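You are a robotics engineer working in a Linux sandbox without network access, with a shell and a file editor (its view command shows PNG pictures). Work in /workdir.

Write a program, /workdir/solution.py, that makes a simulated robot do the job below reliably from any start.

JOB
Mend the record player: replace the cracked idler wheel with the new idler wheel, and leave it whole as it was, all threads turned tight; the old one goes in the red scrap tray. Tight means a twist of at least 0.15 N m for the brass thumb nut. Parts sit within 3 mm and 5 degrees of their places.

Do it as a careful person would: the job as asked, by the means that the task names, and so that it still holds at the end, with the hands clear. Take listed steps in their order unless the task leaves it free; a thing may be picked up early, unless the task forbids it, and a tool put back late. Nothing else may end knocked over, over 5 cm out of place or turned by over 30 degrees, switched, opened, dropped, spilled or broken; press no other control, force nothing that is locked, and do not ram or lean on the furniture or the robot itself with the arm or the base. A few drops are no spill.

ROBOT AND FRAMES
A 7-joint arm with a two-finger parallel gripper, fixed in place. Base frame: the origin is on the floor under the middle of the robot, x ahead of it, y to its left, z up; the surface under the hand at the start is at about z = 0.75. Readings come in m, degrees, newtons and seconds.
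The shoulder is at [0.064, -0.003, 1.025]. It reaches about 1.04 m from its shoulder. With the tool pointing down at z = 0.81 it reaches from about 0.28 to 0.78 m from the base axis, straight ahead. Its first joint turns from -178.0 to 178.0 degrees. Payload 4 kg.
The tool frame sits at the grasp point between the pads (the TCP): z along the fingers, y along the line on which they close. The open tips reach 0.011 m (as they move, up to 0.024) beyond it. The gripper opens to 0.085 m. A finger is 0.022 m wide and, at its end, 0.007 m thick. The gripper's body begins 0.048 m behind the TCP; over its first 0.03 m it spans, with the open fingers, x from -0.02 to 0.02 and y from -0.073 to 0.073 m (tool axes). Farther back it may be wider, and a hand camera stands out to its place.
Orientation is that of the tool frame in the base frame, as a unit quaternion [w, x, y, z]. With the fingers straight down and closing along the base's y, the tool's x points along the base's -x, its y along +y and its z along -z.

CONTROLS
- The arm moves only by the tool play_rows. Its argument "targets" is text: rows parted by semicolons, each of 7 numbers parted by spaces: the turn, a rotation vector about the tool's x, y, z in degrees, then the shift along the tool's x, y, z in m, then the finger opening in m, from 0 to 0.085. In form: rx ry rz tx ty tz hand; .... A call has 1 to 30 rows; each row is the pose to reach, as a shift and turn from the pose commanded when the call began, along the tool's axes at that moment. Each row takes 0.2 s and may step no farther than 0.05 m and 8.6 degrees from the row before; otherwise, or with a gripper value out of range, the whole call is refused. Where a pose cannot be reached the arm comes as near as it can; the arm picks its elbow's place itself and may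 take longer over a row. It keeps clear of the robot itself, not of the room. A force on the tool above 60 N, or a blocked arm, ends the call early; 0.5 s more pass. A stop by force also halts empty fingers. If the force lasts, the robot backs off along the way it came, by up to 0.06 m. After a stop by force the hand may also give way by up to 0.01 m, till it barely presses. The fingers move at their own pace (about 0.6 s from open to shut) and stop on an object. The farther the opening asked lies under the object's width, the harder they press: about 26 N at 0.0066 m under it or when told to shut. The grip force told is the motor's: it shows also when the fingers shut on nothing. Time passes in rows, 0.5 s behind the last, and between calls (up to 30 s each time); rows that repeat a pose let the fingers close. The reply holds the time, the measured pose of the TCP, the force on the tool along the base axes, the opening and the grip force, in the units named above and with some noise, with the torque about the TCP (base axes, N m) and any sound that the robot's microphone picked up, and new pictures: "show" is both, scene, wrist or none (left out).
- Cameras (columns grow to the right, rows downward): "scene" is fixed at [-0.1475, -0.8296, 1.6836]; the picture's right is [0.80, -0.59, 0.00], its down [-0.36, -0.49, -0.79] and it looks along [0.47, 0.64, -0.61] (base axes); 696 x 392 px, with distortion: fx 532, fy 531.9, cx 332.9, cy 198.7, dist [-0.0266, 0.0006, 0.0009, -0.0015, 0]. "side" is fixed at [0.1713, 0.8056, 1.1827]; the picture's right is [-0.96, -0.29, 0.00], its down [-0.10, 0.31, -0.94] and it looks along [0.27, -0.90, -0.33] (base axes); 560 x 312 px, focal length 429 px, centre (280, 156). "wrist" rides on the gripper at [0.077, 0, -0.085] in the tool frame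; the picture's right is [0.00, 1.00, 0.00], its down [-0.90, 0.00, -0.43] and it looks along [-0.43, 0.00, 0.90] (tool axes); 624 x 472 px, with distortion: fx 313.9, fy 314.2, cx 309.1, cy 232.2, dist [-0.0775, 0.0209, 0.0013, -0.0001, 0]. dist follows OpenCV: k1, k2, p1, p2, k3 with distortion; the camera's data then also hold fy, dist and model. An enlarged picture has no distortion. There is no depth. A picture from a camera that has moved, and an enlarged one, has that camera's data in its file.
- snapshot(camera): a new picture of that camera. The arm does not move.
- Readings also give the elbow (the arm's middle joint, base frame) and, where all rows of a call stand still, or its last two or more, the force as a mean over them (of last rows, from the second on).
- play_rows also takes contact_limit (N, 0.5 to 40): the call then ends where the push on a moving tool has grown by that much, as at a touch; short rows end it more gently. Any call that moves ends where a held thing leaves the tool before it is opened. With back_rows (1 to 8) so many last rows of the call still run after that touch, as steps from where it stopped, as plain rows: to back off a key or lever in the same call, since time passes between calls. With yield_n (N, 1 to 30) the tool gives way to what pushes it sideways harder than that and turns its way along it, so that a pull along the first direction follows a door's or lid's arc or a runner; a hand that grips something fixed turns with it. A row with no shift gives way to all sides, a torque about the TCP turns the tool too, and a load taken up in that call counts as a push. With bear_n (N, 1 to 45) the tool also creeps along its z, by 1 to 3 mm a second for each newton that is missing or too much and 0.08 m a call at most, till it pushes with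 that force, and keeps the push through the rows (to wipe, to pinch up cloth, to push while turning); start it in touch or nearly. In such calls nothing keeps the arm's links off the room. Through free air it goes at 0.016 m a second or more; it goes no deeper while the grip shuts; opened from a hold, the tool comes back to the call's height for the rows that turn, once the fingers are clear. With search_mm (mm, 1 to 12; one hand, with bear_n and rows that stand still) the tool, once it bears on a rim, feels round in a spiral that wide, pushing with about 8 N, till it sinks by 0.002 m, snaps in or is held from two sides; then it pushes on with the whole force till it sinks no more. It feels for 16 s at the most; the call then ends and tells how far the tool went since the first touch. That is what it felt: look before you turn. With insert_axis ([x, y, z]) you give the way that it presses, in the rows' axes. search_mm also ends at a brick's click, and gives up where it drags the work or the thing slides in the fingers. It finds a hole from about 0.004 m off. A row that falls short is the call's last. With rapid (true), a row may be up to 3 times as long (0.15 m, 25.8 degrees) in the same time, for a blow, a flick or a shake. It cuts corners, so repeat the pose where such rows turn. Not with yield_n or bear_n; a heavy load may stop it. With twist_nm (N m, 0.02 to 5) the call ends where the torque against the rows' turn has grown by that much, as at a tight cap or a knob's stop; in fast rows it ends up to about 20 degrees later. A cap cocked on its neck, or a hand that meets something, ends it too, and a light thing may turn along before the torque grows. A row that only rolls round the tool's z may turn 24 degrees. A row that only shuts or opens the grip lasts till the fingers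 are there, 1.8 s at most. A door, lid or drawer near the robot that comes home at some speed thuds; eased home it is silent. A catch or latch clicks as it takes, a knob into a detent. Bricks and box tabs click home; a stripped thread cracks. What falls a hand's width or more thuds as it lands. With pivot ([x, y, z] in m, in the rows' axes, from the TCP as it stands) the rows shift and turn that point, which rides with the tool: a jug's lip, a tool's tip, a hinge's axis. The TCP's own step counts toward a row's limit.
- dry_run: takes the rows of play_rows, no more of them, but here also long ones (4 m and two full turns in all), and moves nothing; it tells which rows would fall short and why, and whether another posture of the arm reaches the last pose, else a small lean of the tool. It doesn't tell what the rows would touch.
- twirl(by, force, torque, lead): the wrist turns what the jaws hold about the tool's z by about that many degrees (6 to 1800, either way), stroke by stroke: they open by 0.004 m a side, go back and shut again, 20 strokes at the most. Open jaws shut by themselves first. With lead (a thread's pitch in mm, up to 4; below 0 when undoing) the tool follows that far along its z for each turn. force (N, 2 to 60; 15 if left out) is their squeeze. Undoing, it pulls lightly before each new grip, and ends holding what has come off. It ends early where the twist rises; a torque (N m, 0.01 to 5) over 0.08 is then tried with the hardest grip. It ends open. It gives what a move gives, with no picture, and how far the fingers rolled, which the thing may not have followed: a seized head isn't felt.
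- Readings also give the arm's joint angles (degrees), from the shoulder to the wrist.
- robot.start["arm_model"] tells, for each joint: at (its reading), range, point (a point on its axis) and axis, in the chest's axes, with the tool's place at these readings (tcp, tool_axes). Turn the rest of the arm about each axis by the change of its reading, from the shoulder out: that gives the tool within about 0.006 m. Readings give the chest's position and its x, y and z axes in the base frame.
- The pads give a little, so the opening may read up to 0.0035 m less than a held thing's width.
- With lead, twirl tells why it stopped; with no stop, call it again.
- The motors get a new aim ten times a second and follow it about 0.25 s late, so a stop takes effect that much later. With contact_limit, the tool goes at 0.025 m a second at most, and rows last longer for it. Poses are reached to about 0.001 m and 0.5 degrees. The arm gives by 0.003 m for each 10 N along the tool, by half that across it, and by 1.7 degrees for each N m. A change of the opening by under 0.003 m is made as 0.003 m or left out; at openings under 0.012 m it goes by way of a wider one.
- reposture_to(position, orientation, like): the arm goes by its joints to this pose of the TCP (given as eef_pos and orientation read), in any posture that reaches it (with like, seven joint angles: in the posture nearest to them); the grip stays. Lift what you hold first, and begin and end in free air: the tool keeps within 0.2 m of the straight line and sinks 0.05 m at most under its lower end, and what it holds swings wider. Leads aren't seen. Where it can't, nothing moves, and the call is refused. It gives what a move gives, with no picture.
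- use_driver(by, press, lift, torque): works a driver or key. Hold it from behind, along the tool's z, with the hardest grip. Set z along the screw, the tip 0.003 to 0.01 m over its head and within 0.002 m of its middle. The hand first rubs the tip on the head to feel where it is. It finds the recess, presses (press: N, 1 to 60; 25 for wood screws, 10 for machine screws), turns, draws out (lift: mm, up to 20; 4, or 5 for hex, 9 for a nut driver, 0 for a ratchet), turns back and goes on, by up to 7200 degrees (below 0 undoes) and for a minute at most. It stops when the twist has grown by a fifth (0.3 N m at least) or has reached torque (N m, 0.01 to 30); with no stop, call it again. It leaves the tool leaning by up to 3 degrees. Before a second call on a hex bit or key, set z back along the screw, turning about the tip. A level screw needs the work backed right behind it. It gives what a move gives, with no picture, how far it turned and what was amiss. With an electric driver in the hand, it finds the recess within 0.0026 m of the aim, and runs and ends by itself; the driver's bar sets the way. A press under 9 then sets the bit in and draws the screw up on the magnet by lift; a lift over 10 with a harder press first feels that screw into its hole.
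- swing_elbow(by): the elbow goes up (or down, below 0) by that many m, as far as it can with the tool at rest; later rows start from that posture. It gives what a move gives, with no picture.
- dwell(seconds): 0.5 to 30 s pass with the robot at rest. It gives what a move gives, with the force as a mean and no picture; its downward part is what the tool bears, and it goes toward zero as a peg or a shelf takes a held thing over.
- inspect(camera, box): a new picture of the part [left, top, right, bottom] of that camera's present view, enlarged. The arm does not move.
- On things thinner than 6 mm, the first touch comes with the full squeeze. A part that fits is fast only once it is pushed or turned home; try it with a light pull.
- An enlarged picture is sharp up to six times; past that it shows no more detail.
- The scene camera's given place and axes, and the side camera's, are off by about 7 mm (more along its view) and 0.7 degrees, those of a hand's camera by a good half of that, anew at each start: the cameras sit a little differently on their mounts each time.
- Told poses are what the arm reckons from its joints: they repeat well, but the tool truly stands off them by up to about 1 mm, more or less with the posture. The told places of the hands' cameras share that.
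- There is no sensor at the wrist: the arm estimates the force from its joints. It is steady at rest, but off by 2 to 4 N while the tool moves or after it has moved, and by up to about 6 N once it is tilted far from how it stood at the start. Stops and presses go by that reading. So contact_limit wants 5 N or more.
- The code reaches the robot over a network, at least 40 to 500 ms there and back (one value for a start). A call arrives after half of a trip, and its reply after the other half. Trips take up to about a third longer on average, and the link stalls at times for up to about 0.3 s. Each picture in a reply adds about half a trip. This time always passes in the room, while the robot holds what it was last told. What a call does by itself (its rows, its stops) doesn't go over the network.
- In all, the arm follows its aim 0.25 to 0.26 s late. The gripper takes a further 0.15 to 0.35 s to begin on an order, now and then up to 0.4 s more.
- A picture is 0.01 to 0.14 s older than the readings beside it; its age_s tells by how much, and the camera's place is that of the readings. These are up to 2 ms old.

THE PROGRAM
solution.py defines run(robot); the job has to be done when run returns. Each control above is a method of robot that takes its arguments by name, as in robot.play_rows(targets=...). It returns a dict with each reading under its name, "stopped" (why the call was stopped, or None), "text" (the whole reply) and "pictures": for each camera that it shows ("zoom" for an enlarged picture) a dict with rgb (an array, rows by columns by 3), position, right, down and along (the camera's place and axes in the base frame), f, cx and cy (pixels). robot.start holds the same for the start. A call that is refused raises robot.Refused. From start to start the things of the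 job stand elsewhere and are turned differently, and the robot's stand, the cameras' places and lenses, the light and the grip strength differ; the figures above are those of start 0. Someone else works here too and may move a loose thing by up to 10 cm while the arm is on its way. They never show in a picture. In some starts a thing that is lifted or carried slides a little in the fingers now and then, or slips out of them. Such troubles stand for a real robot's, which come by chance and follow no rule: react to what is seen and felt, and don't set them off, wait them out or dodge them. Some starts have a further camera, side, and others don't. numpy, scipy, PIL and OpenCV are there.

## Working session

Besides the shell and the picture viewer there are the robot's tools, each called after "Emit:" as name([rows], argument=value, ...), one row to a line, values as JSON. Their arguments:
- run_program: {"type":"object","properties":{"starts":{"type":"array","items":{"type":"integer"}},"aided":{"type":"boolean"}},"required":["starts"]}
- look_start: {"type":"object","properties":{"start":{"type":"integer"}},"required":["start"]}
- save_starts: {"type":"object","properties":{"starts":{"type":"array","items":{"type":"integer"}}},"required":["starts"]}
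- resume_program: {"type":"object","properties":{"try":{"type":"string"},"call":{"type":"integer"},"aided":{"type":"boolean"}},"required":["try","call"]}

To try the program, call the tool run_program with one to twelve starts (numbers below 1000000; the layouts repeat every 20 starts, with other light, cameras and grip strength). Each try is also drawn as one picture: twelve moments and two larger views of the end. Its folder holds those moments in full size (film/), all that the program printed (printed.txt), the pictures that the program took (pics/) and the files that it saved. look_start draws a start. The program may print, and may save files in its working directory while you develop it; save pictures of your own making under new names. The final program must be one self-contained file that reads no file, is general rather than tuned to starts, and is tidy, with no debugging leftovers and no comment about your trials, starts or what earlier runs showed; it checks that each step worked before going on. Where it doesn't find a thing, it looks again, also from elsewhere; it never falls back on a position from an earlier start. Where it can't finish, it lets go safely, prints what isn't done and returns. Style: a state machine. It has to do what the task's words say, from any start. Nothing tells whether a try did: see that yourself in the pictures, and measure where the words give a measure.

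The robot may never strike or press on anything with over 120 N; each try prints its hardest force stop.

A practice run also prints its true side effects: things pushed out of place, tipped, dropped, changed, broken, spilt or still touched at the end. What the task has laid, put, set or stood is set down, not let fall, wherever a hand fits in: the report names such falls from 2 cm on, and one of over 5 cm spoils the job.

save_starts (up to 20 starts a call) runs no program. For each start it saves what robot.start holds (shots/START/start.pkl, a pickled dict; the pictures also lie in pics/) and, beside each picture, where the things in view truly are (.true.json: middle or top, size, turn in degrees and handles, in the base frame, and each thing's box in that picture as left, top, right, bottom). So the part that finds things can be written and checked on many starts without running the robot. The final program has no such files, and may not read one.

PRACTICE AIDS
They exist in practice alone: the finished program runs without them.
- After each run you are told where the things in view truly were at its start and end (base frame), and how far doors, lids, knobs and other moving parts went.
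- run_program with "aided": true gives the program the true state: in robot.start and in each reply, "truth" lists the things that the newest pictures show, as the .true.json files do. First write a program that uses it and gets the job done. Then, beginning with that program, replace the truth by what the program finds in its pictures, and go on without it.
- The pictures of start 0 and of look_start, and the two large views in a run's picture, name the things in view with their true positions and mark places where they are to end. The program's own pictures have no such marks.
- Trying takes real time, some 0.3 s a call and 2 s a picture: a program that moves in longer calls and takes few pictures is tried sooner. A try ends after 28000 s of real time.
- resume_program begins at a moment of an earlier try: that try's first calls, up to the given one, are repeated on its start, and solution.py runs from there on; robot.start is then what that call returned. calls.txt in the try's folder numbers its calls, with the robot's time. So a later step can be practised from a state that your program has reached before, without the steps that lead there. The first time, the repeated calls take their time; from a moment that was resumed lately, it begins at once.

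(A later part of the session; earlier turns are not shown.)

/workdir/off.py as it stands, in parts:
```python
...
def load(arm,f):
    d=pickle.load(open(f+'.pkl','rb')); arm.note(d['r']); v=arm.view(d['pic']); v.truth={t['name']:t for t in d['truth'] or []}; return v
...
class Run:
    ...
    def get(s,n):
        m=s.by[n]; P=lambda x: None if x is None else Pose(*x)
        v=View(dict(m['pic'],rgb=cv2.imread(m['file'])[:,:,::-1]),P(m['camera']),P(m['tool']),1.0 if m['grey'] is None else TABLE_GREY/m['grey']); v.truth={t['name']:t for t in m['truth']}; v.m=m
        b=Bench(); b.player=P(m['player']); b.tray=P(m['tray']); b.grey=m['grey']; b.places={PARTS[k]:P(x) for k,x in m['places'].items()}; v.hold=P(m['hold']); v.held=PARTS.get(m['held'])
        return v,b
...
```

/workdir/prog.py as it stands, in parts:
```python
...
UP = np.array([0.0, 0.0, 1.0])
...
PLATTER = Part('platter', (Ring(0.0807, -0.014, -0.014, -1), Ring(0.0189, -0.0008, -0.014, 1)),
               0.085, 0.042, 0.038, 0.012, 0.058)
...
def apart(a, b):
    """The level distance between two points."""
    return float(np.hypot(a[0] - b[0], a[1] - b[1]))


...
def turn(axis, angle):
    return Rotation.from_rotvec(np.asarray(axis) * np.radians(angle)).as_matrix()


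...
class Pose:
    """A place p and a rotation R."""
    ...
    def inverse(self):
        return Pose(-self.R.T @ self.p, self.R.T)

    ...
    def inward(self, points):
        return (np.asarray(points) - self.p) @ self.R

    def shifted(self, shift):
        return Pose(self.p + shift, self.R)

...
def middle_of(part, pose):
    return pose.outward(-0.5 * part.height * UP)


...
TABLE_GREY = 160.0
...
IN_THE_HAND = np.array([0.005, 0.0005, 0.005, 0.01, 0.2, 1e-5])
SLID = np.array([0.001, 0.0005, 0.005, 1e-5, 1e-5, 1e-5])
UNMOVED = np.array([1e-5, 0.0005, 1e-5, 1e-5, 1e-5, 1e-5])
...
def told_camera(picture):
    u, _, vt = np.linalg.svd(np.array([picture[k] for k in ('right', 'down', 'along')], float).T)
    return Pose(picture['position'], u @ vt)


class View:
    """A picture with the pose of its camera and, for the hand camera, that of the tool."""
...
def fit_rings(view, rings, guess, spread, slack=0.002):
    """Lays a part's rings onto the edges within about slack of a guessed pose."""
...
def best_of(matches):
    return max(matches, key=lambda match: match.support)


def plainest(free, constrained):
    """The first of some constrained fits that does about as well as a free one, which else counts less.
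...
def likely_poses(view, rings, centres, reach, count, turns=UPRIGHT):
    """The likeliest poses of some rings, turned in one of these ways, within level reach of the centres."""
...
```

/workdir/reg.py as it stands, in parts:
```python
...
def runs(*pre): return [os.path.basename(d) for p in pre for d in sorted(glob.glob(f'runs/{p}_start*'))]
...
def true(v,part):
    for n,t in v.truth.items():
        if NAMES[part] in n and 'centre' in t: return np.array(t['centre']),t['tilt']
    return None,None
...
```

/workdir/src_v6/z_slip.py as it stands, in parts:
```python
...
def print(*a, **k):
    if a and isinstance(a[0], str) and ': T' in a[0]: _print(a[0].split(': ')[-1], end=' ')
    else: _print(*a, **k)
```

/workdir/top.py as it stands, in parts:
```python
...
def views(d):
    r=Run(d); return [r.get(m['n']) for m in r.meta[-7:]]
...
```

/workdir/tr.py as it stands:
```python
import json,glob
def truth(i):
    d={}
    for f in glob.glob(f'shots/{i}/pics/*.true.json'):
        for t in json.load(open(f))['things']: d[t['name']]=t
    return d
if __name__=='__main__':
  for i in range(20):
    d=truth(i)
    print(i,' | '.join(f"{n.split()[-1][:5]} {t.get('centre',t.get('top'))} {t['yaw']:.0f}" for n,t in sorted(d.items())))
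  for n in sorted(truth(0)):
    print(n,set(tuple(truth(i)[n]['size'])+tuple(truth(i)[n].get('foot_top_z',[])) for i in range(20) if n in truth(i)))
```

View /tmp/s.png

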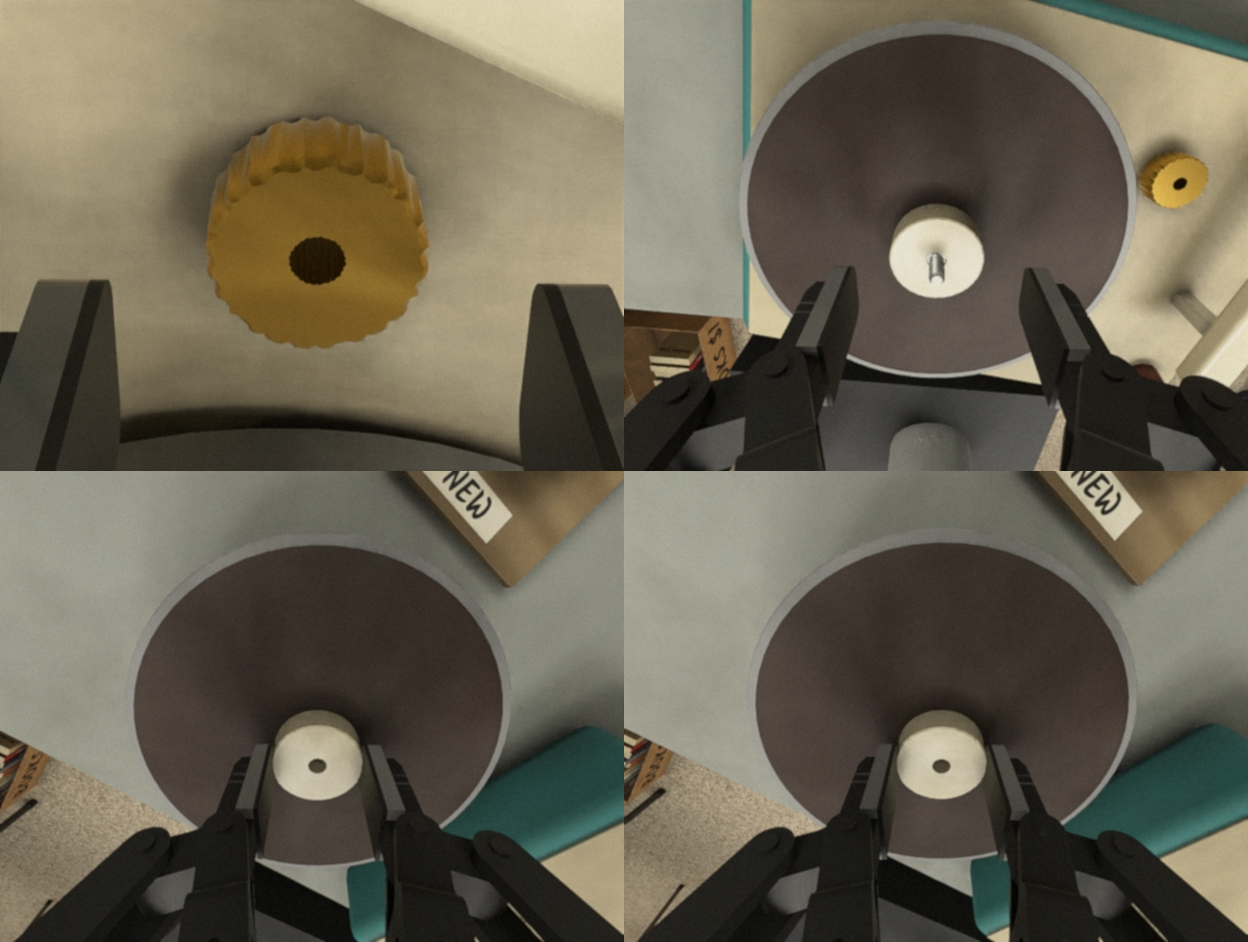

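```bash
cd /workdir && ls *.py | tr '\n' ' '; cat > t_hold.py <<'P'
import pickle, json, numpy as np, importlib, sys
from PIL import Image
from prog import *
st=pickle.load(open('runs/042_start3120/start.pkl','rb'))
vs=pickle.load(open('runs/042_start3120/views.pkl','rb'))
v=[x for x in vs if 'check_hold' in x['tag'] and x['held']=='platter'][0]
mount=Pose(*v['mount']); hold=Pose(*v['hold']); bal=TABLE_GREY/v['grey']
w,x,y,z=st['orientation']; told=Pose(st['eef_pos'],Rotation.from_quat([x,y,z,w]).as_matrix()).inverse()@told_camera(st['pictures']['wrist'])
for n in ('095','103'):
    pic=json.load(open(f'runs/040_start3120/pics/{n}_zoom.json')); pic['rgb']=np.array(Image.open(f'runs/040_start3120/pics/{n}_zoom.png').convert('RGB'))
    tool=told_camera(pic)@told.inverse(); view=View(pic,tool@mount,tool,bal); expected=tool@hold.inverse(); part=PLATTER
    turns = [expected.R @ turn((0, 1, 0), tilt) for tilt in (0, -15, 15, -30, 30)]
    guesses = [expected] + likely_poses(view, part.rings[:2], [expected.p], 0.012, 3, turns)+[expected.shifted(-d*UP) for d in (0.004,0.008,0.012)]
    for g in guesses:
        m=fit_rings(view,part.rings,g,IN_THE_HAND)
        print(n,'guess',np.round(1000*expected.inward(g.p),1),round(g.tilt),'->',np.round(1000*expected.inward(m.pose.p),1),round(m.pose.tilt,1),round(m.support,2))
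P
python t_hold.py
```

```text
anom.py cal.py cal2.py cal3.py cal4.py chk.py e1.py e2.py e3.py e4.py e5.py e6.py e7.py ed.py geo.py lf.py lib0.py mkmulti.py mkres.py mont.py off.py old.py p1.py p2.py p3.py p4.py p5.py p6.py p7.py p8.py prog.py q1.py q2.py q3.py q4.py q5.py q6.py q7.py q8.py q9.py reg.py sh.py solution.py solution_038.py t1.py t2.py t3.py t4.py t5.py t6.py t7.py top.py tr.py u1.py u10.py u2.py u3.py u4.py u5.py u6.py u7.py u8.py u9.py vis0.py w1.py w2.py w3.py w4.py w5.py w6.py 095 guess [0. 0. 0.] 0 -> [-1.7 -0.1  0.7] 1.9 0.43
095 guess [ 9.5  0.7 -1. ] 30 -> [ 5.3  0.4 -8.7] 27.3 0.35
095 guess [-5.5 -0.7  0. ] 0 -> [-0.1 -0.2  3.1] 2.7 0.4
095 guess [-9.2 -0.7 -1. ] 30 -> [-9.7 -0.3 -2.3] 26.8 0.21
095 guess [-0. -0. -4.] 0 -> [ 0.2  0.  -9.1] 0.0 0.91
095 guess [-0. -0. -8.] 0 -> [ 0.2  0.  -9.1] 0.1 0.91
095 guess [ -0.  -0. -12.] 0 -> [ 0.2  0.  -9.1] 0.0 0.91
103 guess [0. 0. 0.] 2 -> [-1.3  0.   2.7] 0.3 0.4
103 guess [ 9.8  0.7 -0.7] 32 -> [ 5.6  0.4 -8.3] 28.9 0.37
103 guess [-5.2 -0.7 -0.2] 2 -> [-0.4 -0.2  3.9] 2.9 0.4
103 guess [-111.4   38.5   -5.5] 28 -> [-110.5   38.6   -4.5] 26.3 0.12
103 guess [ 0.2 -0.  -4. ] 2 -> [ 0.1  0.  -9. ] 0.4 0.87
103 guess [ 0.3 -0.  -8. ] 2 -> [ 0.1  0.  -9. ] 0.4 0.87
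103 guess [  0.5  -0.  -12. ] 2 -> [ 0.1  0.  -9. ] 0.4 0.87
```

```bash
cd /workdir && cat off.py; sed -n 1,40p reg.py; ls runs/*/views.pkl | wc -l; nproc
```

```text
from prog import *
import pickle,time
from tr import truth
class Fake:
    def __init__(s,i): s.start=pickle.load(open(f'shots/{i}/start.pkl','rb'))
def load(arm,f):
    d=pickle.load(open(f+'.pkl','rb')); arm.note(d['r']); v=arm.view(d['pic']); v.truth={t['name']:t for t in d['truth'] or []}; return v
def draw(v,rings,pose,im=None,col=(0,255,0)):
    im=np.clip(v.rgb[:,:,::-1],0,255).astype(np.uint8).copy() if im is None else im
    for r in rings:
        mid=np.array([r.x,r.y,0]); facing=RING_RAYS@(pose.inward(v.camera.p)-mid)>r.radius
        pts=mid+r.radius*RING_RAYS+np.where(facing,r.bottom,r.top)[:,None]*UP
        for u in v.project(pose.outward(pts)): cv2.circle(im,(int(u[0]*16),int(u[1]*16)),14,col,-1,cv2.LINE_AA,4)
    return im
def sheet(ims,cols=3,name='v/a.png'):
    W=min(624,1872//cols); H=W*472//624
    ims=[cv2.resize(i,(W,H),interpolation=cv2.INTER_AREA) for i in ims]
    while len(ims)%cols: ims.append(np.zeros((H,W,3),np.uint8))
    cv2.imwrite(name,np.vstack([np.hstack(ims[i:i+cols]) for i in range(0,len(ims),cols)]))
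def mm(x): return np.round(np.asarray(x)*1000,1).tolist()
def setup(i):
    arm=Arm(Fake(i)); mp,mR,pp,pR,g=pickle.load(open(f'cal_{i}.pkl','rb')); arm.mount=Pose(mp,mR); b=Bench(); b.player=Pose(pp,pR); b.grey=g; return arm,b
def tp(v,name,h):
    for n,t in v.truth.items():
        if name in n and 'centre' in t: return Pose(np.array(t['centre'])+h/2*UP)
import glob,os
PARTS={p.name:p for p in (NUT,CAP,PLATTER,OLD_WHEEL,NEW_WHEEL)}
NAMES={NUT:'brass thumb nut',CAP:'keeper cap',PLATTER:'record platter',OLD_WHEEL:'cracked',NEW_WHEEL:'new idler'}
class Run:
    def __init__(s,d):
        s.d=d='runs/'+d; s.meta=pickle.load(open(d+'/views.pkl','rb'))
        fs=sorted([f for f in glob.glob(d+'/pics/*.png') if f.endswith(('wrist.png','zoom.png')) and not os.path.basename(f).startswith('000')],key=lambda f:int(os.path.basename(f).split('_')[0]))
        assert len(fs)>=len(s.meta),(len(fs),len(s.meta)); fs=fs[len(fs)-len(s.meta):]
        for m,f in zip(s.meta,fs): m['file']=f
        s.by={m['n']:m for m in s.meta}
    def get(s,n):
        m=s.by[n]; P=lambda x: None if x is None else Pose(*x)
        v=View(dict(m['pic'],rgb=cv2.imread(m['file'])[:,:,::-1]),P(m['camera']),P(m['tool']),1.0 if m['grey'] is None else TABLE_GREY/m['grey']); v.truth={t['name']:t for t in m['truth']}; v.m=m
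        b=Bench(); b.player=P(m['player']); b.tray=P(m['tray']); b.grey=m['grey']; b.places={PARTS[k]:P(x) for k,x in m['places'].items()}; v.hold=P(m['hold']); v.held=PARTS.get(m['held'])
        return v,b
def label(im,t):
    cv2.putText(im,str(t),(5,24),0,0.8,(0,255,0),2); return im
# regression of the fits on saved views: new against old and against the truth
from off import *
import old,sys,collections,re
def runs(*pre): return [os.path.basename(d) for p in pre for d in sorted(glob.glob(f'runs/{p}_start*'))]
def conv(v):
    o=old.View.__new__(old.View); o.__dict__.update(v.__dict__); o.camera=old.Pose(v.camera.p,v.camera.R); return o
OLD={p:getattr(old,n) for n,p in (('NUT',NUT),('CAP',CAP),('PLATTER',PLATTER),('OLD_WHEEL',OLD_WHEEL),('NEW_WHEEL',NEW_WHEEL))}
def looks(d):
    out={}
    for l in open(f'runs/{d}/log.txt'):
        m=re.match(r'\s*(\d+) +\S+ +(LOOK|HOLD) (thumb nut|keeper cap|platter|cracked idler wheel|new idler wheel)',l)
        if m: out[int(m.group(1))]=(m.group(2),PARTS[m.group(3)])
    return out
def true(v,part):
    for n,t in v.truth.items():
        if NAMES[part] in n and 'centre' in t: return np.array(t['centre']),t['tilt']
    return None,None
if __name__=='__main__':
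    rng=np.random.default_rng(0); S=collections.defaultdict(list)
    for d in runs('014'):
        r=Run(d)
        for n,(kind,part) in looks(d).items():
            if n not in r.by: continue
            v,b=r.get(n); c,tilt=true(v,part)
            if c is None or tilt>5: continue
            g=Pose(c+part.height/2*UP+rng.normal(size=3)*0.0005); spread=ANY_TILT
            m=fit_rings(v,part.rings,g,spread); o=old.fit_rings(conv(v),OLD[part].rings,old.Pose(g.p),spread)
            t=c+part.height/2*UP; s=unit(t-v.camera.p)
            S[kind,part.name].append([m.support,o.support,1e3*(m.pose.p-t)@s,1e3*(o.pose.p-t)@s,m.pose.tilt,o.pose.tilt,1e3*np.linalg.norm(np.cross(m.pose.p-o.pose.p,s))])
    for k,a in sorted(S.items()):
        a=np.array(a); print(k,len(a),'support new %.2f min %.2f old %.2f min %.2f | range new %.1f±%.1f old %.1f±%.1f | tilt new %.1f max %.1f old %.1f max %.1f | across max %.1f'%(a[:,0].mean(),a[:,0].min(),a[:,1].mean(),a[:,1].min(),a[:,2].mean(),a[:,2].std(),a[:,3].mean(),a[:,3].std(),a[:,4].mean(),a[:,4].max(),a[:,5].mean(),a[:,5].max(),a[:,6].max()))
108
2
```

```bash
cd /workdir && cat > t_hold2.py <<'P'
from reg import *
def check(view,part,expected,tool,slides):
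    turns = [expected.R @ turn((0, 1, 0), tilt) for tilt in (0, -15, 15, -30, 30)]
    guesses = [expected.shifted(s*tool.axis) for s in slides] + likely_poses(view, part.rings[:2], [expected.p], 0.012, 3, turns)
    matches = [fit_rings(view, part.rings, guess, IN_THE_HAND) for guess in guesses if abs(expected.inward(guess.p)[1]) < 0.003]
    free = max(matches, key=lambda match: match.support + 0.05 * (match is matches[0]))
    spreads = (UNMOVED, SLID) if part.underside else ()
    return plainest(free, (fit_rings(view, part.rings, expected, spread) for spread in spreads)),free
S=collections.defaultdict(list); rng=np.random.default_rng(1)
for d in runs('030','032'):
    try: r=Run(d)
    except Exception as e: print(d,e); continue
    for m in r.meta:
        if 'check_hold' not in m['tag']: continue
        v,b=r.get(m['n']); part=v.held; c,tilt=true(v,part)
        if c is None: continue
        e0=v.tool@v.hold.inverse()
        for fake in (0,0.003,0.006,0.009):
            e=e0.shifted(-fake*v.tool.axis); row=[]
            for slides in ((0,),(0,0.004,0.008)):
                best,free=check(v,part,e,v.tool,slides)
                row+=[1e3*np.linalg.norm(middle_of(part,best.pose)-c),abs(best.pose.tilt-tilt),free.support]
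            S[part.name,fake].append(row)
            if fake==0 and abs(row[0]-row[3])>0.7: print(d,m['n'],part.name,np.round(row,2))
for k,a in sorted(S.items()):
    a=np.array(a); print(k,len(a),'old err %.1f max %.1f n>3: %d tilt max %.0f sup %.2f | new err %.1f max %.1f n>3: %d tilt max %.0f sup %.2f'%(a[:,0].mean(),a[:,0].max(),(a[:,0]>3).sum(),a[:,1].max(),a[:,2].min(),a[:,3].mean(),a[:,3].max(),(a[:,3]>3).sum(),a[:,4].max(),a[:,5].min()))
P
time python t_hold2.py
```

```text
('cracked idler wheel', 0) 24 old err 1.7 max 2.8 n>3: 0 tilt max 180 sup 0.85 | new err 1.7 max 2.8 n>3: 0 tilt max 180 sup 0.85
('cracked idler wheel', 0.003) 24 old err 1.7 max 2.8 n>3: 0 tilt max 180 sup 0.86 | new err 1.7 max 2.8 n>3: 0 tilt max 180 sup 0.86
('cracked idler wheel', 0.006) 24 old err 2.7 max 13.7 n>3: 3 tilt max 180 sup 0.43 | new err 1.7 max 2.8 n>3: 0 tilt max 180 sup 0.87
('cracked idler wheel', 0.009) 24 old err 5.1 max 20.2 n>3: 7 tilt max 180 sup 0.36 | new err 1.7 max 2.8 n>3: 0 tilt max 180 sup 0.86
('keeper cap', 0) 46 old err 1.1 max 1.9 n>3: 0 tilt max 2 sup 0.67 | new err 1.1 max 1.9 n>3: 0 tilt max 2 sup 0.68
('keeper cap', 0.003) 46 old err 1.7 max 2.5 n>3: 0 tilt max 2 sup 0.60 | new err 1.7 max 2.5 n>3: 0 tilt max 2 sup 0.65
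('keeper cap', 0.006) 46 old err 6.0 max 18.5 n>3: 21 tilt max 44 sup 0.31 | new err 1.7 max 3.3 n>3: 3 tilt max 8 sup 0.68
('keeper cap', 0.009) 46 old err 10.8 max 18.7 n>3: 46 tilt max 44 sup 0.32 | new err 2.8 max 12.7 n>3: 7 tilt max 8 sup 0.56
('new idler wheel', 0) 23 old err 1.8 max 2.9 n>3: 0 tilt max 178 sup 0.94 | new err 1.8 max 2.9 n>3: 0 tilt max 178 sup 0.94
('new idler wheel', 0.003) 23 old err 1.8 max 2.9 n>3: 0 tilt max 178 sup 0.94 | new err 1.8 max 2.9 n>3: 0 tilt max 178 sup 0.94
('new idler wheel', 0.006) 23 old err 1.8 max 2.8 n>3: 0 tilt max 178 sup 0.95 | new err 1.8 max 2.8 n>3: 0 tilt max 178 sup 0.95
('new idler wheel', 0.009) 23 old err 1.9 max 7.3 n>3: 1 tilt max 179 sup 0.50 | new err 1.8 max 2.8 n>3: 0 tilt max 178 sup 0.94
('platter', 0) 46 old err 1.0 max 1.9 n>3: 0 tilt max 1 sup 0.81 | new err 1.0 max 1.9 n>3: 0 tilt max 1 sup 0.81
('platter', 0.003) 46 old err 1.0 max 1.9 n>3: 0 tilt max 1 sup 0.81 | new err 1.0 max 1.9 n>3: 0 tilt max 1 sup 0.81
('platter', 0.006) 46 old err 1.6 max 10.9 n>3: 5 tilt max 6 sup 0.38 | new err 1.0 max 1.9 n>3: 0 tilt max 1 sup 0.81
('platter', 0.009) 46 old err 8.5 max 11.6 n>3: 44 tilt max 15 sup 0.30 | new err 1.0 max 1.9 n>3: 0 tilt max 1 sup 0.81
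('thumb nut', 0) 47 old err 0.9 max 2.1 n>3: 0 tilt max 1 sup 0.90 | new err 0.9 max 2.1 n>3: 0 tilt max 1 sup 0.90
('thumb nut', 0.003) 47 old err 0.9 max 1.6 n>3: 0 tilt max 1 sup 0.90 | new err 0.9 max 1.6 n>3: 0 tilt max 1 sup 0.90
('thumb nut', 0.006) 47 old err 2.9 max 12.3 n>3: 16 tilt max 33 sup 0.44 | new err 1.1 max 1.9 n>3: 0 tilt max 2 sup 0.90
('thumb nut', 0.009) 47 old err 4.8 max 18.0 n>3: 20 tilt max 39 sup 0.39 | new err 1.0 max 1.6 n>3: 0 tilt max 2 sup 0.90
real	1m59.412s
user	3m50.169s
sys	0m0.088s
```

```bash
cd /workdir && cat > t_hold3.py <<'P'
from reg import *
def check(view,part,expected,tool,variant):
    turns = [expected.R @ turn((0, 1, 0), tilt) for tilt in (0, -15, 15, -30, 30)]
    slid=[expected.shifted(s*tool.axis) for s in (0,0.004,0.008)]
    guesses = slid + likely_poses(view, part.rings[:2], [expected.p], 0.012, 3, turns)
    matches = [fit_rings(view, part.rings, guess, IN_THE_HAND) for guess in guesses if abs(expected.inward(guess.p)[1]) < 0.003]
    free = max(matches, key=lambda match: match.support + 0.05 * (match is matches[0]))
    un=fit_rings(view, part.rings, expected, UNMOVED); sl=[fit_rings(view, part.rings, g, SLID) for g in slid]
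    return plainest(free,[un,sl[0]]),plainest(free,[un,best_of(sl)])
S=collections.defaultdict(list); rng=np.random.default_rng(1)
for d in runs('030','032'):
    r=Run(d)
    for m in r.meta:
        if 'check_hold' not in m['tag']: continue
        if m['held'] not in ('thumb nut','keeper cap'): continue
        v,b=r.get(m['n']); part=v.held; c,tilt=true(v,part)
        if c is None: continue
        e0=v.tool@v.hold.inverse()
        for fake in (0,0.003,0.006,0.009):
            e=e0.shifted(-fake*v.tool.axis); row=[]
            for best in check(v,part,e,v.tool,0):
                row+=[1e3*np.linalg.norm(middle_of(part,best.pose)-c),abs(best.pose.tilt-tilt),1e3*apart(middle_of(part,best.pose),c)]
            S[part.name,fake].append(row)
for k,a in sorted(S.items()):
    a=np.array(a); print(k,len(a),'A err %.1f max %.1f n>3: %d tilt max %.0f lat %.1f | B err %.1f max %.1f n>3: %d tilt max %.0f lat %.1f'%(a[:,0].mean(),a[:,0].max(),(a[:,0]>3).sum(),a[:,1].max(),a[:,2].max(),a[:,3].mean(),a[:,3].max(),(a[:,3]>3).sum(),a[:,4].max(),a[:,5].max()))
P
time python t_hold3.py
```

```text
('keeper cap', 0) 46 A err 1.1 max 1.9 n>3: 0 tilt max 2 lat 1.2 | B err 1.1 max 1.9 n>3: 0 tilt max 2 lat 1.2
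('keeper cap', 0.003) 46 A err 1.7 max 2.5 n>3: 0 tilt max 2 lat 1.5 | B err 1.8 max 2.6 n>3: 0 tilt max 2 lat 1.6
('keeper cap', 0.006) 46 A err 1.7 max 3.3 n>3: 3 tilt max 8 lat 1.7 | B err 1.8 max 2.6 n>3: 0 tilt max 2 lat 1.6
('keeper cap', 0.009) 46 A err 2.8 max 12.7 n>3: 7 tilt max 8 lat 1.8 | B err 1.7 max 2.6 n>3: 0 tilt max 2 lat 1.5
('thumb nut', 0) 47 A err 0.9 max 2.1 n>3: 0 tilt max 1 lat 1.9 | B err 0.9 max 2.1 n>3: 0 tilt max 1 lat 1.9
('thumb nut', 0.003) 47 A err 0.9 max 1.6 n>3: 0 tilt max 1 lat 1.5 | B err 1.0 max 1.6 n>3: 0 tilt max 1 lat 1.3
('thumb nut', 0.006) 47 A err 1.1 max 1.9 n>3: 0 tilt max 2 lat 1.3 | B err 1.0 max 1.7 n>3: 0 tilt max 1 lat 1.4
('thumb nut', 0.009) 47 A err 1.0 max 1.6 n>3: 0 tilt max 2 lat 1.3 | B err 0.9 max 1.6 n>3: 0 tilt max 1 lat 1.4
real	0m55.650s
user	1m34.419s
sys	0m0.088s
```

```bash
cd /workdir && python - <<'P'
p='src/e_worker.py'; s=open(p).read()
old1='''        guesses = [expected] + likely_poses(view, part.rings[:2], [expected.p], 0.012, 3, turns)
'''
new1='''        slid = [expected.shifted(way * arm.pose.axis) for way in (0.0, 0.004, 0.008)]
        guesses = slid + likely_poses(view, part.rings[:2], [expected.p], 0.012, 3, turns)
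'''
old2='''        spreads = (UNMOVED, SLID) if part.underside else ()
        best = plainest(free, (fit_rings(view, part.rings, expected, spread) for spread in spreads))
        self.hold = best.pose.inverse() @ arm.pose
'''
new2='''        plain = (best_of(fit_rings(view, part.rings, pose, spread) for pose in poses)
                 for poses, spread in (([expected], UNMOVED), (slid, SLID)) if part.underside)
        self.hold = plainest(free, plain).pose.inverse() @ arm.pose
'''
assert old1 in s and old2 in s
open(p,'w').write(s.replace(old1,new1).replace(old2,new2))
P
./build.sh && diff solution_038.py solution.py; python -m pyflakes solution.py 2>/dev/null; cp solution.py solution_044.py
```

```text
1224c1224,1225
<         guesses = [expected] + likely_poses(view, part.rings[:2], [expected.p], 0.012, 3, turns)
---
>         slid = [expected.shifted(way * arm.pose.axis) for way in (0.0, 0.004, 0.008)]
>         guesses = slid + likely_poses(view, part.rings[:2], [expected.p], 0.012, 3, turns)
1230,1232c1231,1233
<         spreads = (UNMOVED, SLID) if part.underside else ()
<         best = plainest(free, (fit_rings(view, part.rings, expected, spread) for spread in spreads))
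<         self.hold = best.pose.inverse() @ arm.pose
---
>         plain = (best_of(fit_rings(view, part.rings, pose, spread) for pose in poses)
>                  for poses, spread in (([expected], UNMOVED), (slid, SLID)) if part.underside)
>         self.hold = plainest(free, plain).pose.inverse() @ arm.pose
1404c1405,1406
<         spindle = platter.p + (SPINDLE_TOP - PLATTER_TOP) * UP
---
>         spindle, rough = platter.p + (SPINDLE_TOP - PLATTER_TOP) * UP, spindle
>         low, high = sorted((spindle[2], rough[2]))
1406,1407c1408,1409
<         arm.move(arm.facing(spindle + (tip_reach(0.0) + 0.015) * UP, 0))
<         if not arm.feel(-0.03 * UP):
---
>         arm.move(arm.facing((*spindle[:2], high + tip_reach(0.0) + 0.02), 0))
>         if not arm.feel((low - high - 0.04) * UP):
```

Emit:
run_program(starts=[4200,4301,4402,4503,4604,4705,4806,4907,5008,5109,5215,5317])

```text
start 4200: the program ran to its end; ended at 658 s after 227 calls; force stops 0; side effects: none; picture: runs/044_start4200/film.png
truly, at the start (base frame, m): portable record player middle [0.388, -0.012, 0.815], turned -97.0 degrees; new idler wheel middle [0.59, 0.29, 0.771], turned 180.0 degrees; record platter middle [0.399, 0.032, 0.846], turned -97.0 degrees; brass thumb nut middle [0.399, 0.032, 0.873], turned -97.0 degrees; red scrap tray top [0.582, -0.27, 0.754], turned -109.0 degrees; spares board middle [0.59, 0.29, 0.762], turned -90.0 degrees
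truly, at the end (base frame, m): portable record player middle [0.388, -0.012, 0.815], turned -97.0 degrees; new idler wheel middle [0.353, 0.003, 0.83], turned 152.0 degrees; record platter middle [0.399, 0.033, 0.846], turned -103.0 degrees; brass thumb nut middle [0.399, 0.032, 0.873], turned 179.0 degrees; cracked idler wheel middle [0.582, -0.27, 0.758], turned -126.0 degrees; red scrap tray top [0.582, -0.27, 0.754], turned -109.0 degrees; record player leaflet middle [0.762, 0.042, 0.883], turned -91.0 degrees
The record player is mended.

start 4301: the program ran to its end; ended at 665 s after 232 calls; force stops 0; side effects: none; picture: runs/044_start4301/film.png
truly, at the start (base frame, m): portable record player middle [0.388, -0.086, 0.815], turned -96.0 degrees; new idler wheel middle [0.583, 0.24, 0.771], turned 173.0 degrees; record platter middle [0.398, -0.042, 0.846], turned -96.0 degrees; brass thumb nut middle [0.398, -0.042, 0.873], turned -96.0 degrees; red scrap tray top [0.59, -0.27, 0.754], turned -90.0 degrees; record player leaflet middle [0.76, -0.01, 0.883], turned -90.0 degrees; spares board middle [0.583, 0.24, 0.762], turned -97.0 degrees
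truly, at the end (base frame, m): portable record player middle [0.387, -0.086, 0.815], turned -96.0 degrees; new idler wheel middle [0.352, -0.072, 0.83], turned 134.0 degrees; record platter middle [0.397, -0.042, 0.846], turned -92.0 degrees; brass thumb nut middle [0.397, -0.041, 0.873], turned 0.0 degrees; cracked idler wheel middle [0.591, -0.271, 0.758], turned -109.0 degrees; red scrap tray top [0.59, -0.27, 0.754], turned -90.0 degrees; record player leaflet middle [0.76, -0.01, 0.883], turned -90.0 degrees; red scrap tray middle [0.59, -0.27, 0.764], turned -90.0 degrees
Could not put the platter back: the platter left the fingers
The record player is mended.

start 4402: the program ran to its end; ended at 706 s after 218 calls; force stops 0; side effects: none; picture: runs/044_start4402/film.png
truly, at the start (base frame, m): portable record player middle [0.272, 0.348, 0.815], turned -39.0 degrees; new idler wheel middle [0.237, 0.661, 0.771], turned -135.0 degrees; record platter middle [0.24, 0.381, 0.846], turned -39.0 degrees; brass thumb nut middle [0.24, 0.381, 0.873], turned -39.0 degrees; red scrap tray top [0.617, 0.258, 0.754], turned -47.0 degrees
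truly, at the end (base frame, m): portable record player middle [0.272, 0.348, 0.815], turned -39.0 degrees; new idler wheel middle [0.24, 0.326, 0.83], turned -150.0 degrees; record platter middle [0.24, 0.38, 0.846], turned -40.0 degrees; brass thumb nut middle [0.24, 0.381, 0.873], turned -161.0 degrees; cracked idler wheel middle [0.618, 0.257, 0.758], turned -76.0 degrees; red scrap tray top [0.618, 0.258, 0.754], turned -47.0 degrees; spares board middle [0.237, 0.661, 0.762], turned -45.0 degrees; record player leaflet middle [0.554, 0.603, 0.883], turned -47.0 degrees
The record player is mended.

start 4503: the program ran to its end; ended at 671 s after 221 calls; force stops 0; side effects: none; picture: runs/044_start4503/film.png
truly, at the start (base frame, m): portable record player middle [0.377, 0.442, 0.815], turned -41.0 degrees; new idler wheel middle [0.286, 0.717, 0.771], turned -134.0 degrees; record platter middle [0.347, 0.476, 0.846], turned -41.0 degrees; brass thumb nut middle [0.347, 0.476, 0.873], turned -41.0 degrees; red scrap tray top [0.618, 0.296, 0.754], turned -52.0 degrees
truly, at the end (base frame, m): portable record player middle [0.377, 0.442, 0.815], turned -41.0 degrees; new idler wheel middle [0.346, 0.421, 0.83], turned -151.0 degrees; record platter middle [0.347, 0.475, 0.846], turned -43.0 degrees; brass thumb nut middle [0.347, 0.476, 0.873], turned 131.0 degrees; cracked idler wheel middle [0.62, 0.297, 0.758], turned -70.0 degrees; red scrap tray top [0.619, 0.296, 0.754], turned -52.0 degrees; record player leaflet middle [0.597, 0.625, 0.883], turned -47.0 degrees; spares board middle [0.285, 0.717, 0.762], turned -44.0 degrees
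The record player is mended.

start 4604: the program ran to its end; ended at 656 s after 232 calls; force stops 0; side effects: none; picture: runs/044_start4604/film.png
truly, at the start (base frame, m): portable record player middle [0.472, 0.327, 0.815], turned -37.0 degrees; new idler wheel middle [0.349, 0.543, 0.771], turned -132.0 degrees; record platter middle [0.439, 0.359, 0.846], turned -37.0 degrees; brass thumb nut middle [0.439, 0.359, 0.873], turned -37.0 degrees; red scrap tray top [0.714, 0.134, 0.754], turned -45.0 degrees
truly, at the end (base frame, m): portable record player middle [0.472, 0.327, 0.815], turned -37.0 degrees; new idler wheel middle [0.442, 0.304, 0.83], turned -155.0 degrees; record platter middle [0.439, 0.359, 0.846], turned -38.0 degrees; brass thumb nut middle [0.439, 0.359, 0.873], turned 165.0 degrees; cracked idler wheel middle [0.715, 0.134, 0.758], turned -65.0 degrees; red scrap tray top [0.716, 0.134, 0.754], turned -45.0 degrees; record player leaflet middle [0.65, 0.495, 0.883], turned -45.0 degrees; spares board middle [0.349, 0.543, 0.762], turned -42.0 degrees
Could not take off the keeper cap: the keeper cap left the fingers
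The record player is mended.

start 4705: the program ran to its end; ended at 734 s after 227 calls; force stops 0; side effects: none; picture: runs/044_start4705/film.png
truly, at the start (base frame, m): portable record player middle [0.485, -0.067, 0.815], turned -85.0 degrees; new idler wheel middle [0.589, 0.2, 0.771], turned 175.0 degrees; record platter middle [0.486, -0.022, 0.846], turned -85.0 degrees; brass thumb nut middle [0.486, -0.022, 0.873], turned -85.0 degrees; red scrap tray top [0.591, -0.364, 0.754], turned -95.0 degrees; spares board middle [0.589, 0.2, 0.762], turned -95.0 degrees; record player leaflet middle [0.76, -0.06, 0.883], turned -90.0 degrees
truly, at the end (base frame, m): portable record player middle [0.485, -0.067, 0.815], turned -85.0 degrees; new idler wheel middle [0.447, -0.061, 0.83], turned 146.0 degrees; record platter middle [0.485, -0.022, 0.846], turned -81.0 degrees; brass thumb nut middle [0.485, -0.022, 0.873], turned 23.0 degrees; cracked idler wheel middle [0.592, -0.364, 0.758], turned -111.0 degrees; red scrap tray top [0.591, -0.364, 0.754], turned -95.0 degrees; record player leaflet middle [0.76, -0.06, 0.883], turned -90.0 degrees; spares board middle [0.588, 0.2, 0.762], turned -95.0 degrees
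The record player is mended.

start 4806: the program ran to its end; ended at 661 s after 218 calls; force stops 0; side effects: none; picture: runs/044_start4806/film.png
truly, at the start (base frame, m): portable record player middle [0.368, 0.339, 0.815], turned -45.0 degrees; new idler wheel middle [0.302, 0.674, 0.771], turned -130.0 degrees; record platter middle [0.34, 0.374, 0.846], turned -45.0 degrees; brass thumb nut middle [0.34, 0.374, 0.873], turned -45.0 degrees; red scrap tray top [0.682, 0.254, 0.754], turned -34.0 degrees
truly, at the end (base frame, m): portable record player middle [0.368, 0.339, 0.815], turned -45.0 degrees; new idler wheel middle [0.335, 0.32, 0.83], turned -144.0 degrees; record platter middle [0.34, 0.375, 0.846], turned -48.0 degrees; brass thumb nut middle [0.34, 0.375, 0.873], turned 165.0 degrees; cracked idler wheel middle [0.682, 0.255, 0.758], turned -72.0 degrees; red scrap tray top [0.682, 0.254, 0.754], turned -33.0 degrees; record player leaflet middle [0.599, 0.62, 0.883], turned -45.0 degrees; spares board middle [0.301, 0.674, 0.762], turned -40.0 degrees
The record player is mended.

start 4907: the program ran to its end; ended at 737 s after 220 calls; force stops 0; side effects: none; picture: runs/044_start4907/film.png
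truly, at the start (base frame, m): portable record player middle [0.328, 0.304, 0.815], turned -39.0 degrees; new idler wheel middle [0.283, 0.622, 0.771], turned -135.0 degrees; record platter middle [0.296, 0.336, 0.846], turned -39.0 degrees; brass thumb nut middle [0.296, 0.336, 0.873], turned -39.0 degrees; red scrap tray top [0.641, 0.197, 0.754], turned -41.0 degrees
truly, at the end (base frame, m): portable record player middle [0.328, 0.304, 0.815], turned -39.0 degrees; new idler wheel middle [0.297, 0.281, 0.83], turned -160.0 degrees; record platter middle [0.296, 0.336, 0.846], turned -39.0 degrees; brass thumb nut middle [0.296, 0.336, 0.873], turned -164.0 degrees; cracked idler wheel middle [0.642, 0.197, 0.758], turned -70.0 degrees; red scrap tray top [0.641, 0.197, 0.754], turned -41.0 degrees; spares board middle [0.283, 0.622, 0.762], turned -45.0 degrees; record player leaflet middle [0.56, 0.598, 0.883], turned -48.0 degrees
Could not find the record player: a move ended early: stopped in row 3: the arm was blocked (arm near the robot's body); the commanded pose is now the measured one
The record player is mended.

start 5008: the program ran to its end; ended at 695 s after 219 calls; force stops 0; side effects: none; picture: runs/044_start5008/film.png
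truly, at the start (base frame, m): portable record player middle [0.437, -0.058, 0.815], turned -99.0 degrees; new idler wheel middle [0.588, 0.204, 0.771], turned -177.0 degrees; record platter middle [0.449, -0.014, 0.846], turned -99.0 degrees; brass thumb nut middle [0.449, -0.014, 0.873], turned -99.0 degrees; red scrap tray top [0.547, -0.338, 0.754], turned -96.0 degrees; spares board middle [0.588, 0.204, 0.762], turned -87.0 degrees; record player leaflet middle [0.76, -0.06, 0.883], turned -90.0 degrees
truly, at the end (base frame, m): portable record player middle [0.437, -0.058, 0.815], turned -99.0 degrees; new idler wheel middle [0.402, -0.043, 0.83], turned 155.0 degrees; record platter middle [0.449, -0.014, 0.846], turned -99.0 degrees; brass thumb nut middle [0.449, -0.014, 0.873], turned 142.0 degrees; cracked idler wheel middle [0.548, -0.337, 0.758], turned -127.0 degrees; red scrap tray top [0.547, -0.338, 0.754], turned -96.0 degrees; record player leaflet middle [0.76, -0.06, 0.883], turned -90.0 degrees; spares board middle [0.589, 0.203, 0.762], turned -87.0 degrees
The record player is mended.

start 5109: the program ran to its end; ended at 648 s after 221 calls; force stops 0; side effects: none; picture: runs/044_start5109/film.png
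truly, at the start (base frame, m): portable record player middle [0.474, -0.078, 0.815], turned -84.0 degrees; new idler wheel middle [0.59, 0.19, 0.771], turned 180.0 degrees; record platter middle [0.475, -0.033, 0.846], turned -84.0 degrees; brass thumb nut middle [0.475, -0.033, 0.873], turned -84.0 degrees; red scrap tray top [0.576, -0.328, 0.754], turned -94.0 degrees; spares board middle [0.59, 0.19, 0.762], turned -90.0 degrees; record player leaflet middle [0.769, -0.085, 0.883], turned -89.0 degrees
truly, at the end (base frame, m): portable record player middle [0.474, -0.078, 0.815], turned -84.0 degrees; new idler wheel middle [0.436, -0.072, 0.83], turned 149.0 degrees; record platter middle [0.475, -0.033, 0.846], turned -83.0 degrees; brass thumb nut middle [0.475, -0.033, 0.873], turned 172.0 degrees; cracked idler wheel middle [0.578, -0.328, 0.758], turned -106.0 degrees; red scrap tray top [0.576, -0.328, 0.754], turned -94.0 degrees; record player leaflet middle [0.769, -0.085, 0.883], turned -89.0 degrees; spares board middle [0.59, 0.19, 0.762], turned -90.0 degrees; red scrap tray middle [0.576, -0.328, 0.764], turned -94.0 degrees
The record player is mended.

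start 5215: the program ran to its end; ended at 721 s after 223 calls; force stops 0; side effects: none; picture: runs/044_start5215/film.png
truly, at the start (base frame, m): portable record player middle [0.355, 0.397, 0.815], turned -38.0 degrees; new idler wheel middle [0.389, 0.658, 0.771], turned -135.0 degrees; record platter middle [0.322, 0.429, 0.846], turned -38.0 degrees; brass thumb nut middle [0.322, 0.429, 0.873], turned -38.0 degrees; red scrap tray top [0.749, 0.229, 0.754], turned -72.0 degrees
truly, at the end (base frame, m): portable record player middle [0.354, 0.397, 0.815], turned -38.0 degrees; new idler wheel middle [0.324, 0.374, 0.83], turned -144.0 degrees; record platter middle [0.322, 0.429, 0.846], turned -42.0 degrees; brass thumb nut middle [0.322, 0.429, 0.873], turned 168.0 degrees; cracked idler wheel middle [0.751, 0.23, 0.758], turned -74.0 degrees; red scrap tray top [0.749, 0.23, 0.754], turned -72.0 degrees; spares board middle [0.389, 0.658, 0.762], turned -45.0 degrees
The record player is mended.

start 5317: the program ran to its end; ended at 695 s after 221 calls; force stops 0; side effects: none; picture: runs/044_start5317/film.png
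truly, at the start (base frame, m): portable record player middle [0.377, -0.025, 0.815], turned -86.0 degrees; new idler wheel middle [0.586, 0.249, 0.771], turned 175.0 degrees; record platter middle [0.379, 0.021, 0.846], turned -86.0 degrees; brass thumb nut middle [0.379, 0.021, 0.873], turned -86.0 degrees; red scrap tray top [0.564, -0.315, 0.754], turned -69.0 degrees; spares board middle [0.586, 0.249, 0.762], turned -95.0 degrees
truly, at the end (base frame, m): portable record player middle [0.377, -0.025, 0.815], turned -86.0 degrees; new idler wheel middle [0.339, -0.018, 0.83], turned 146.0 degrees; record platter middle [0.379, 0.02, 0.846], turned -77.0 degrees; brass thumb nut middle [0.379, 0.021, 0.873], turned -170.0 degrees; cracked idler wheel middle [0.565, -0.315, 0.758], turned -115.0 degrees; red scrap tray top [0.564, -0.315, 0.754], turned -69.0 degrees; spares board middle [0.586, 0.25, 0.762], turned -95.0 degrees; record player leaflet middle [0.76, -0.01, 0.883], turned -90.0 degrees
The record player is mended.
```

```bash
cd /workdir && cmp solution.py solution_044.py && echo same; head -12 runs/044_start4907/calls.txt; cat runs/044_start4907/pics/000_wrist.json
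```

```text
same
1 2.0 s play_rows
2 4.2 s play_rows
3 4.6 s snapshot
4 5.3 s snapshot
5 11.3 s reposture_to
6 11.7 s snapshot
7 13.5 s play_rows
8 13.9 s snapshot
9 17.6 s play_rows
10 18.0 s snapshot
11 23.6 s play_rows
12 24.7 s play_rows
{"position": [0.0104, 0.365, 1.1687], "right": [-0.001, 1.0, 0.0024], "down": [0.9021, -0.0, 0.4315], "along": [0.4315, 0.0026, -0.9021], "f": 313.9, "cx": 309.1, "cy": 232.2, "fy": 314.2, "dist": [-0.0775, 0.0209, 0.0013, -0.0001, 0], "model": "radial", "age_s": 0.128}
```

Emit:
save_starts(starts=[4907])

```text
shots/4907: start.pkl, pics/000_scene.true.json, pics/000_wrist.true.json, pics/000_side.true.json
```

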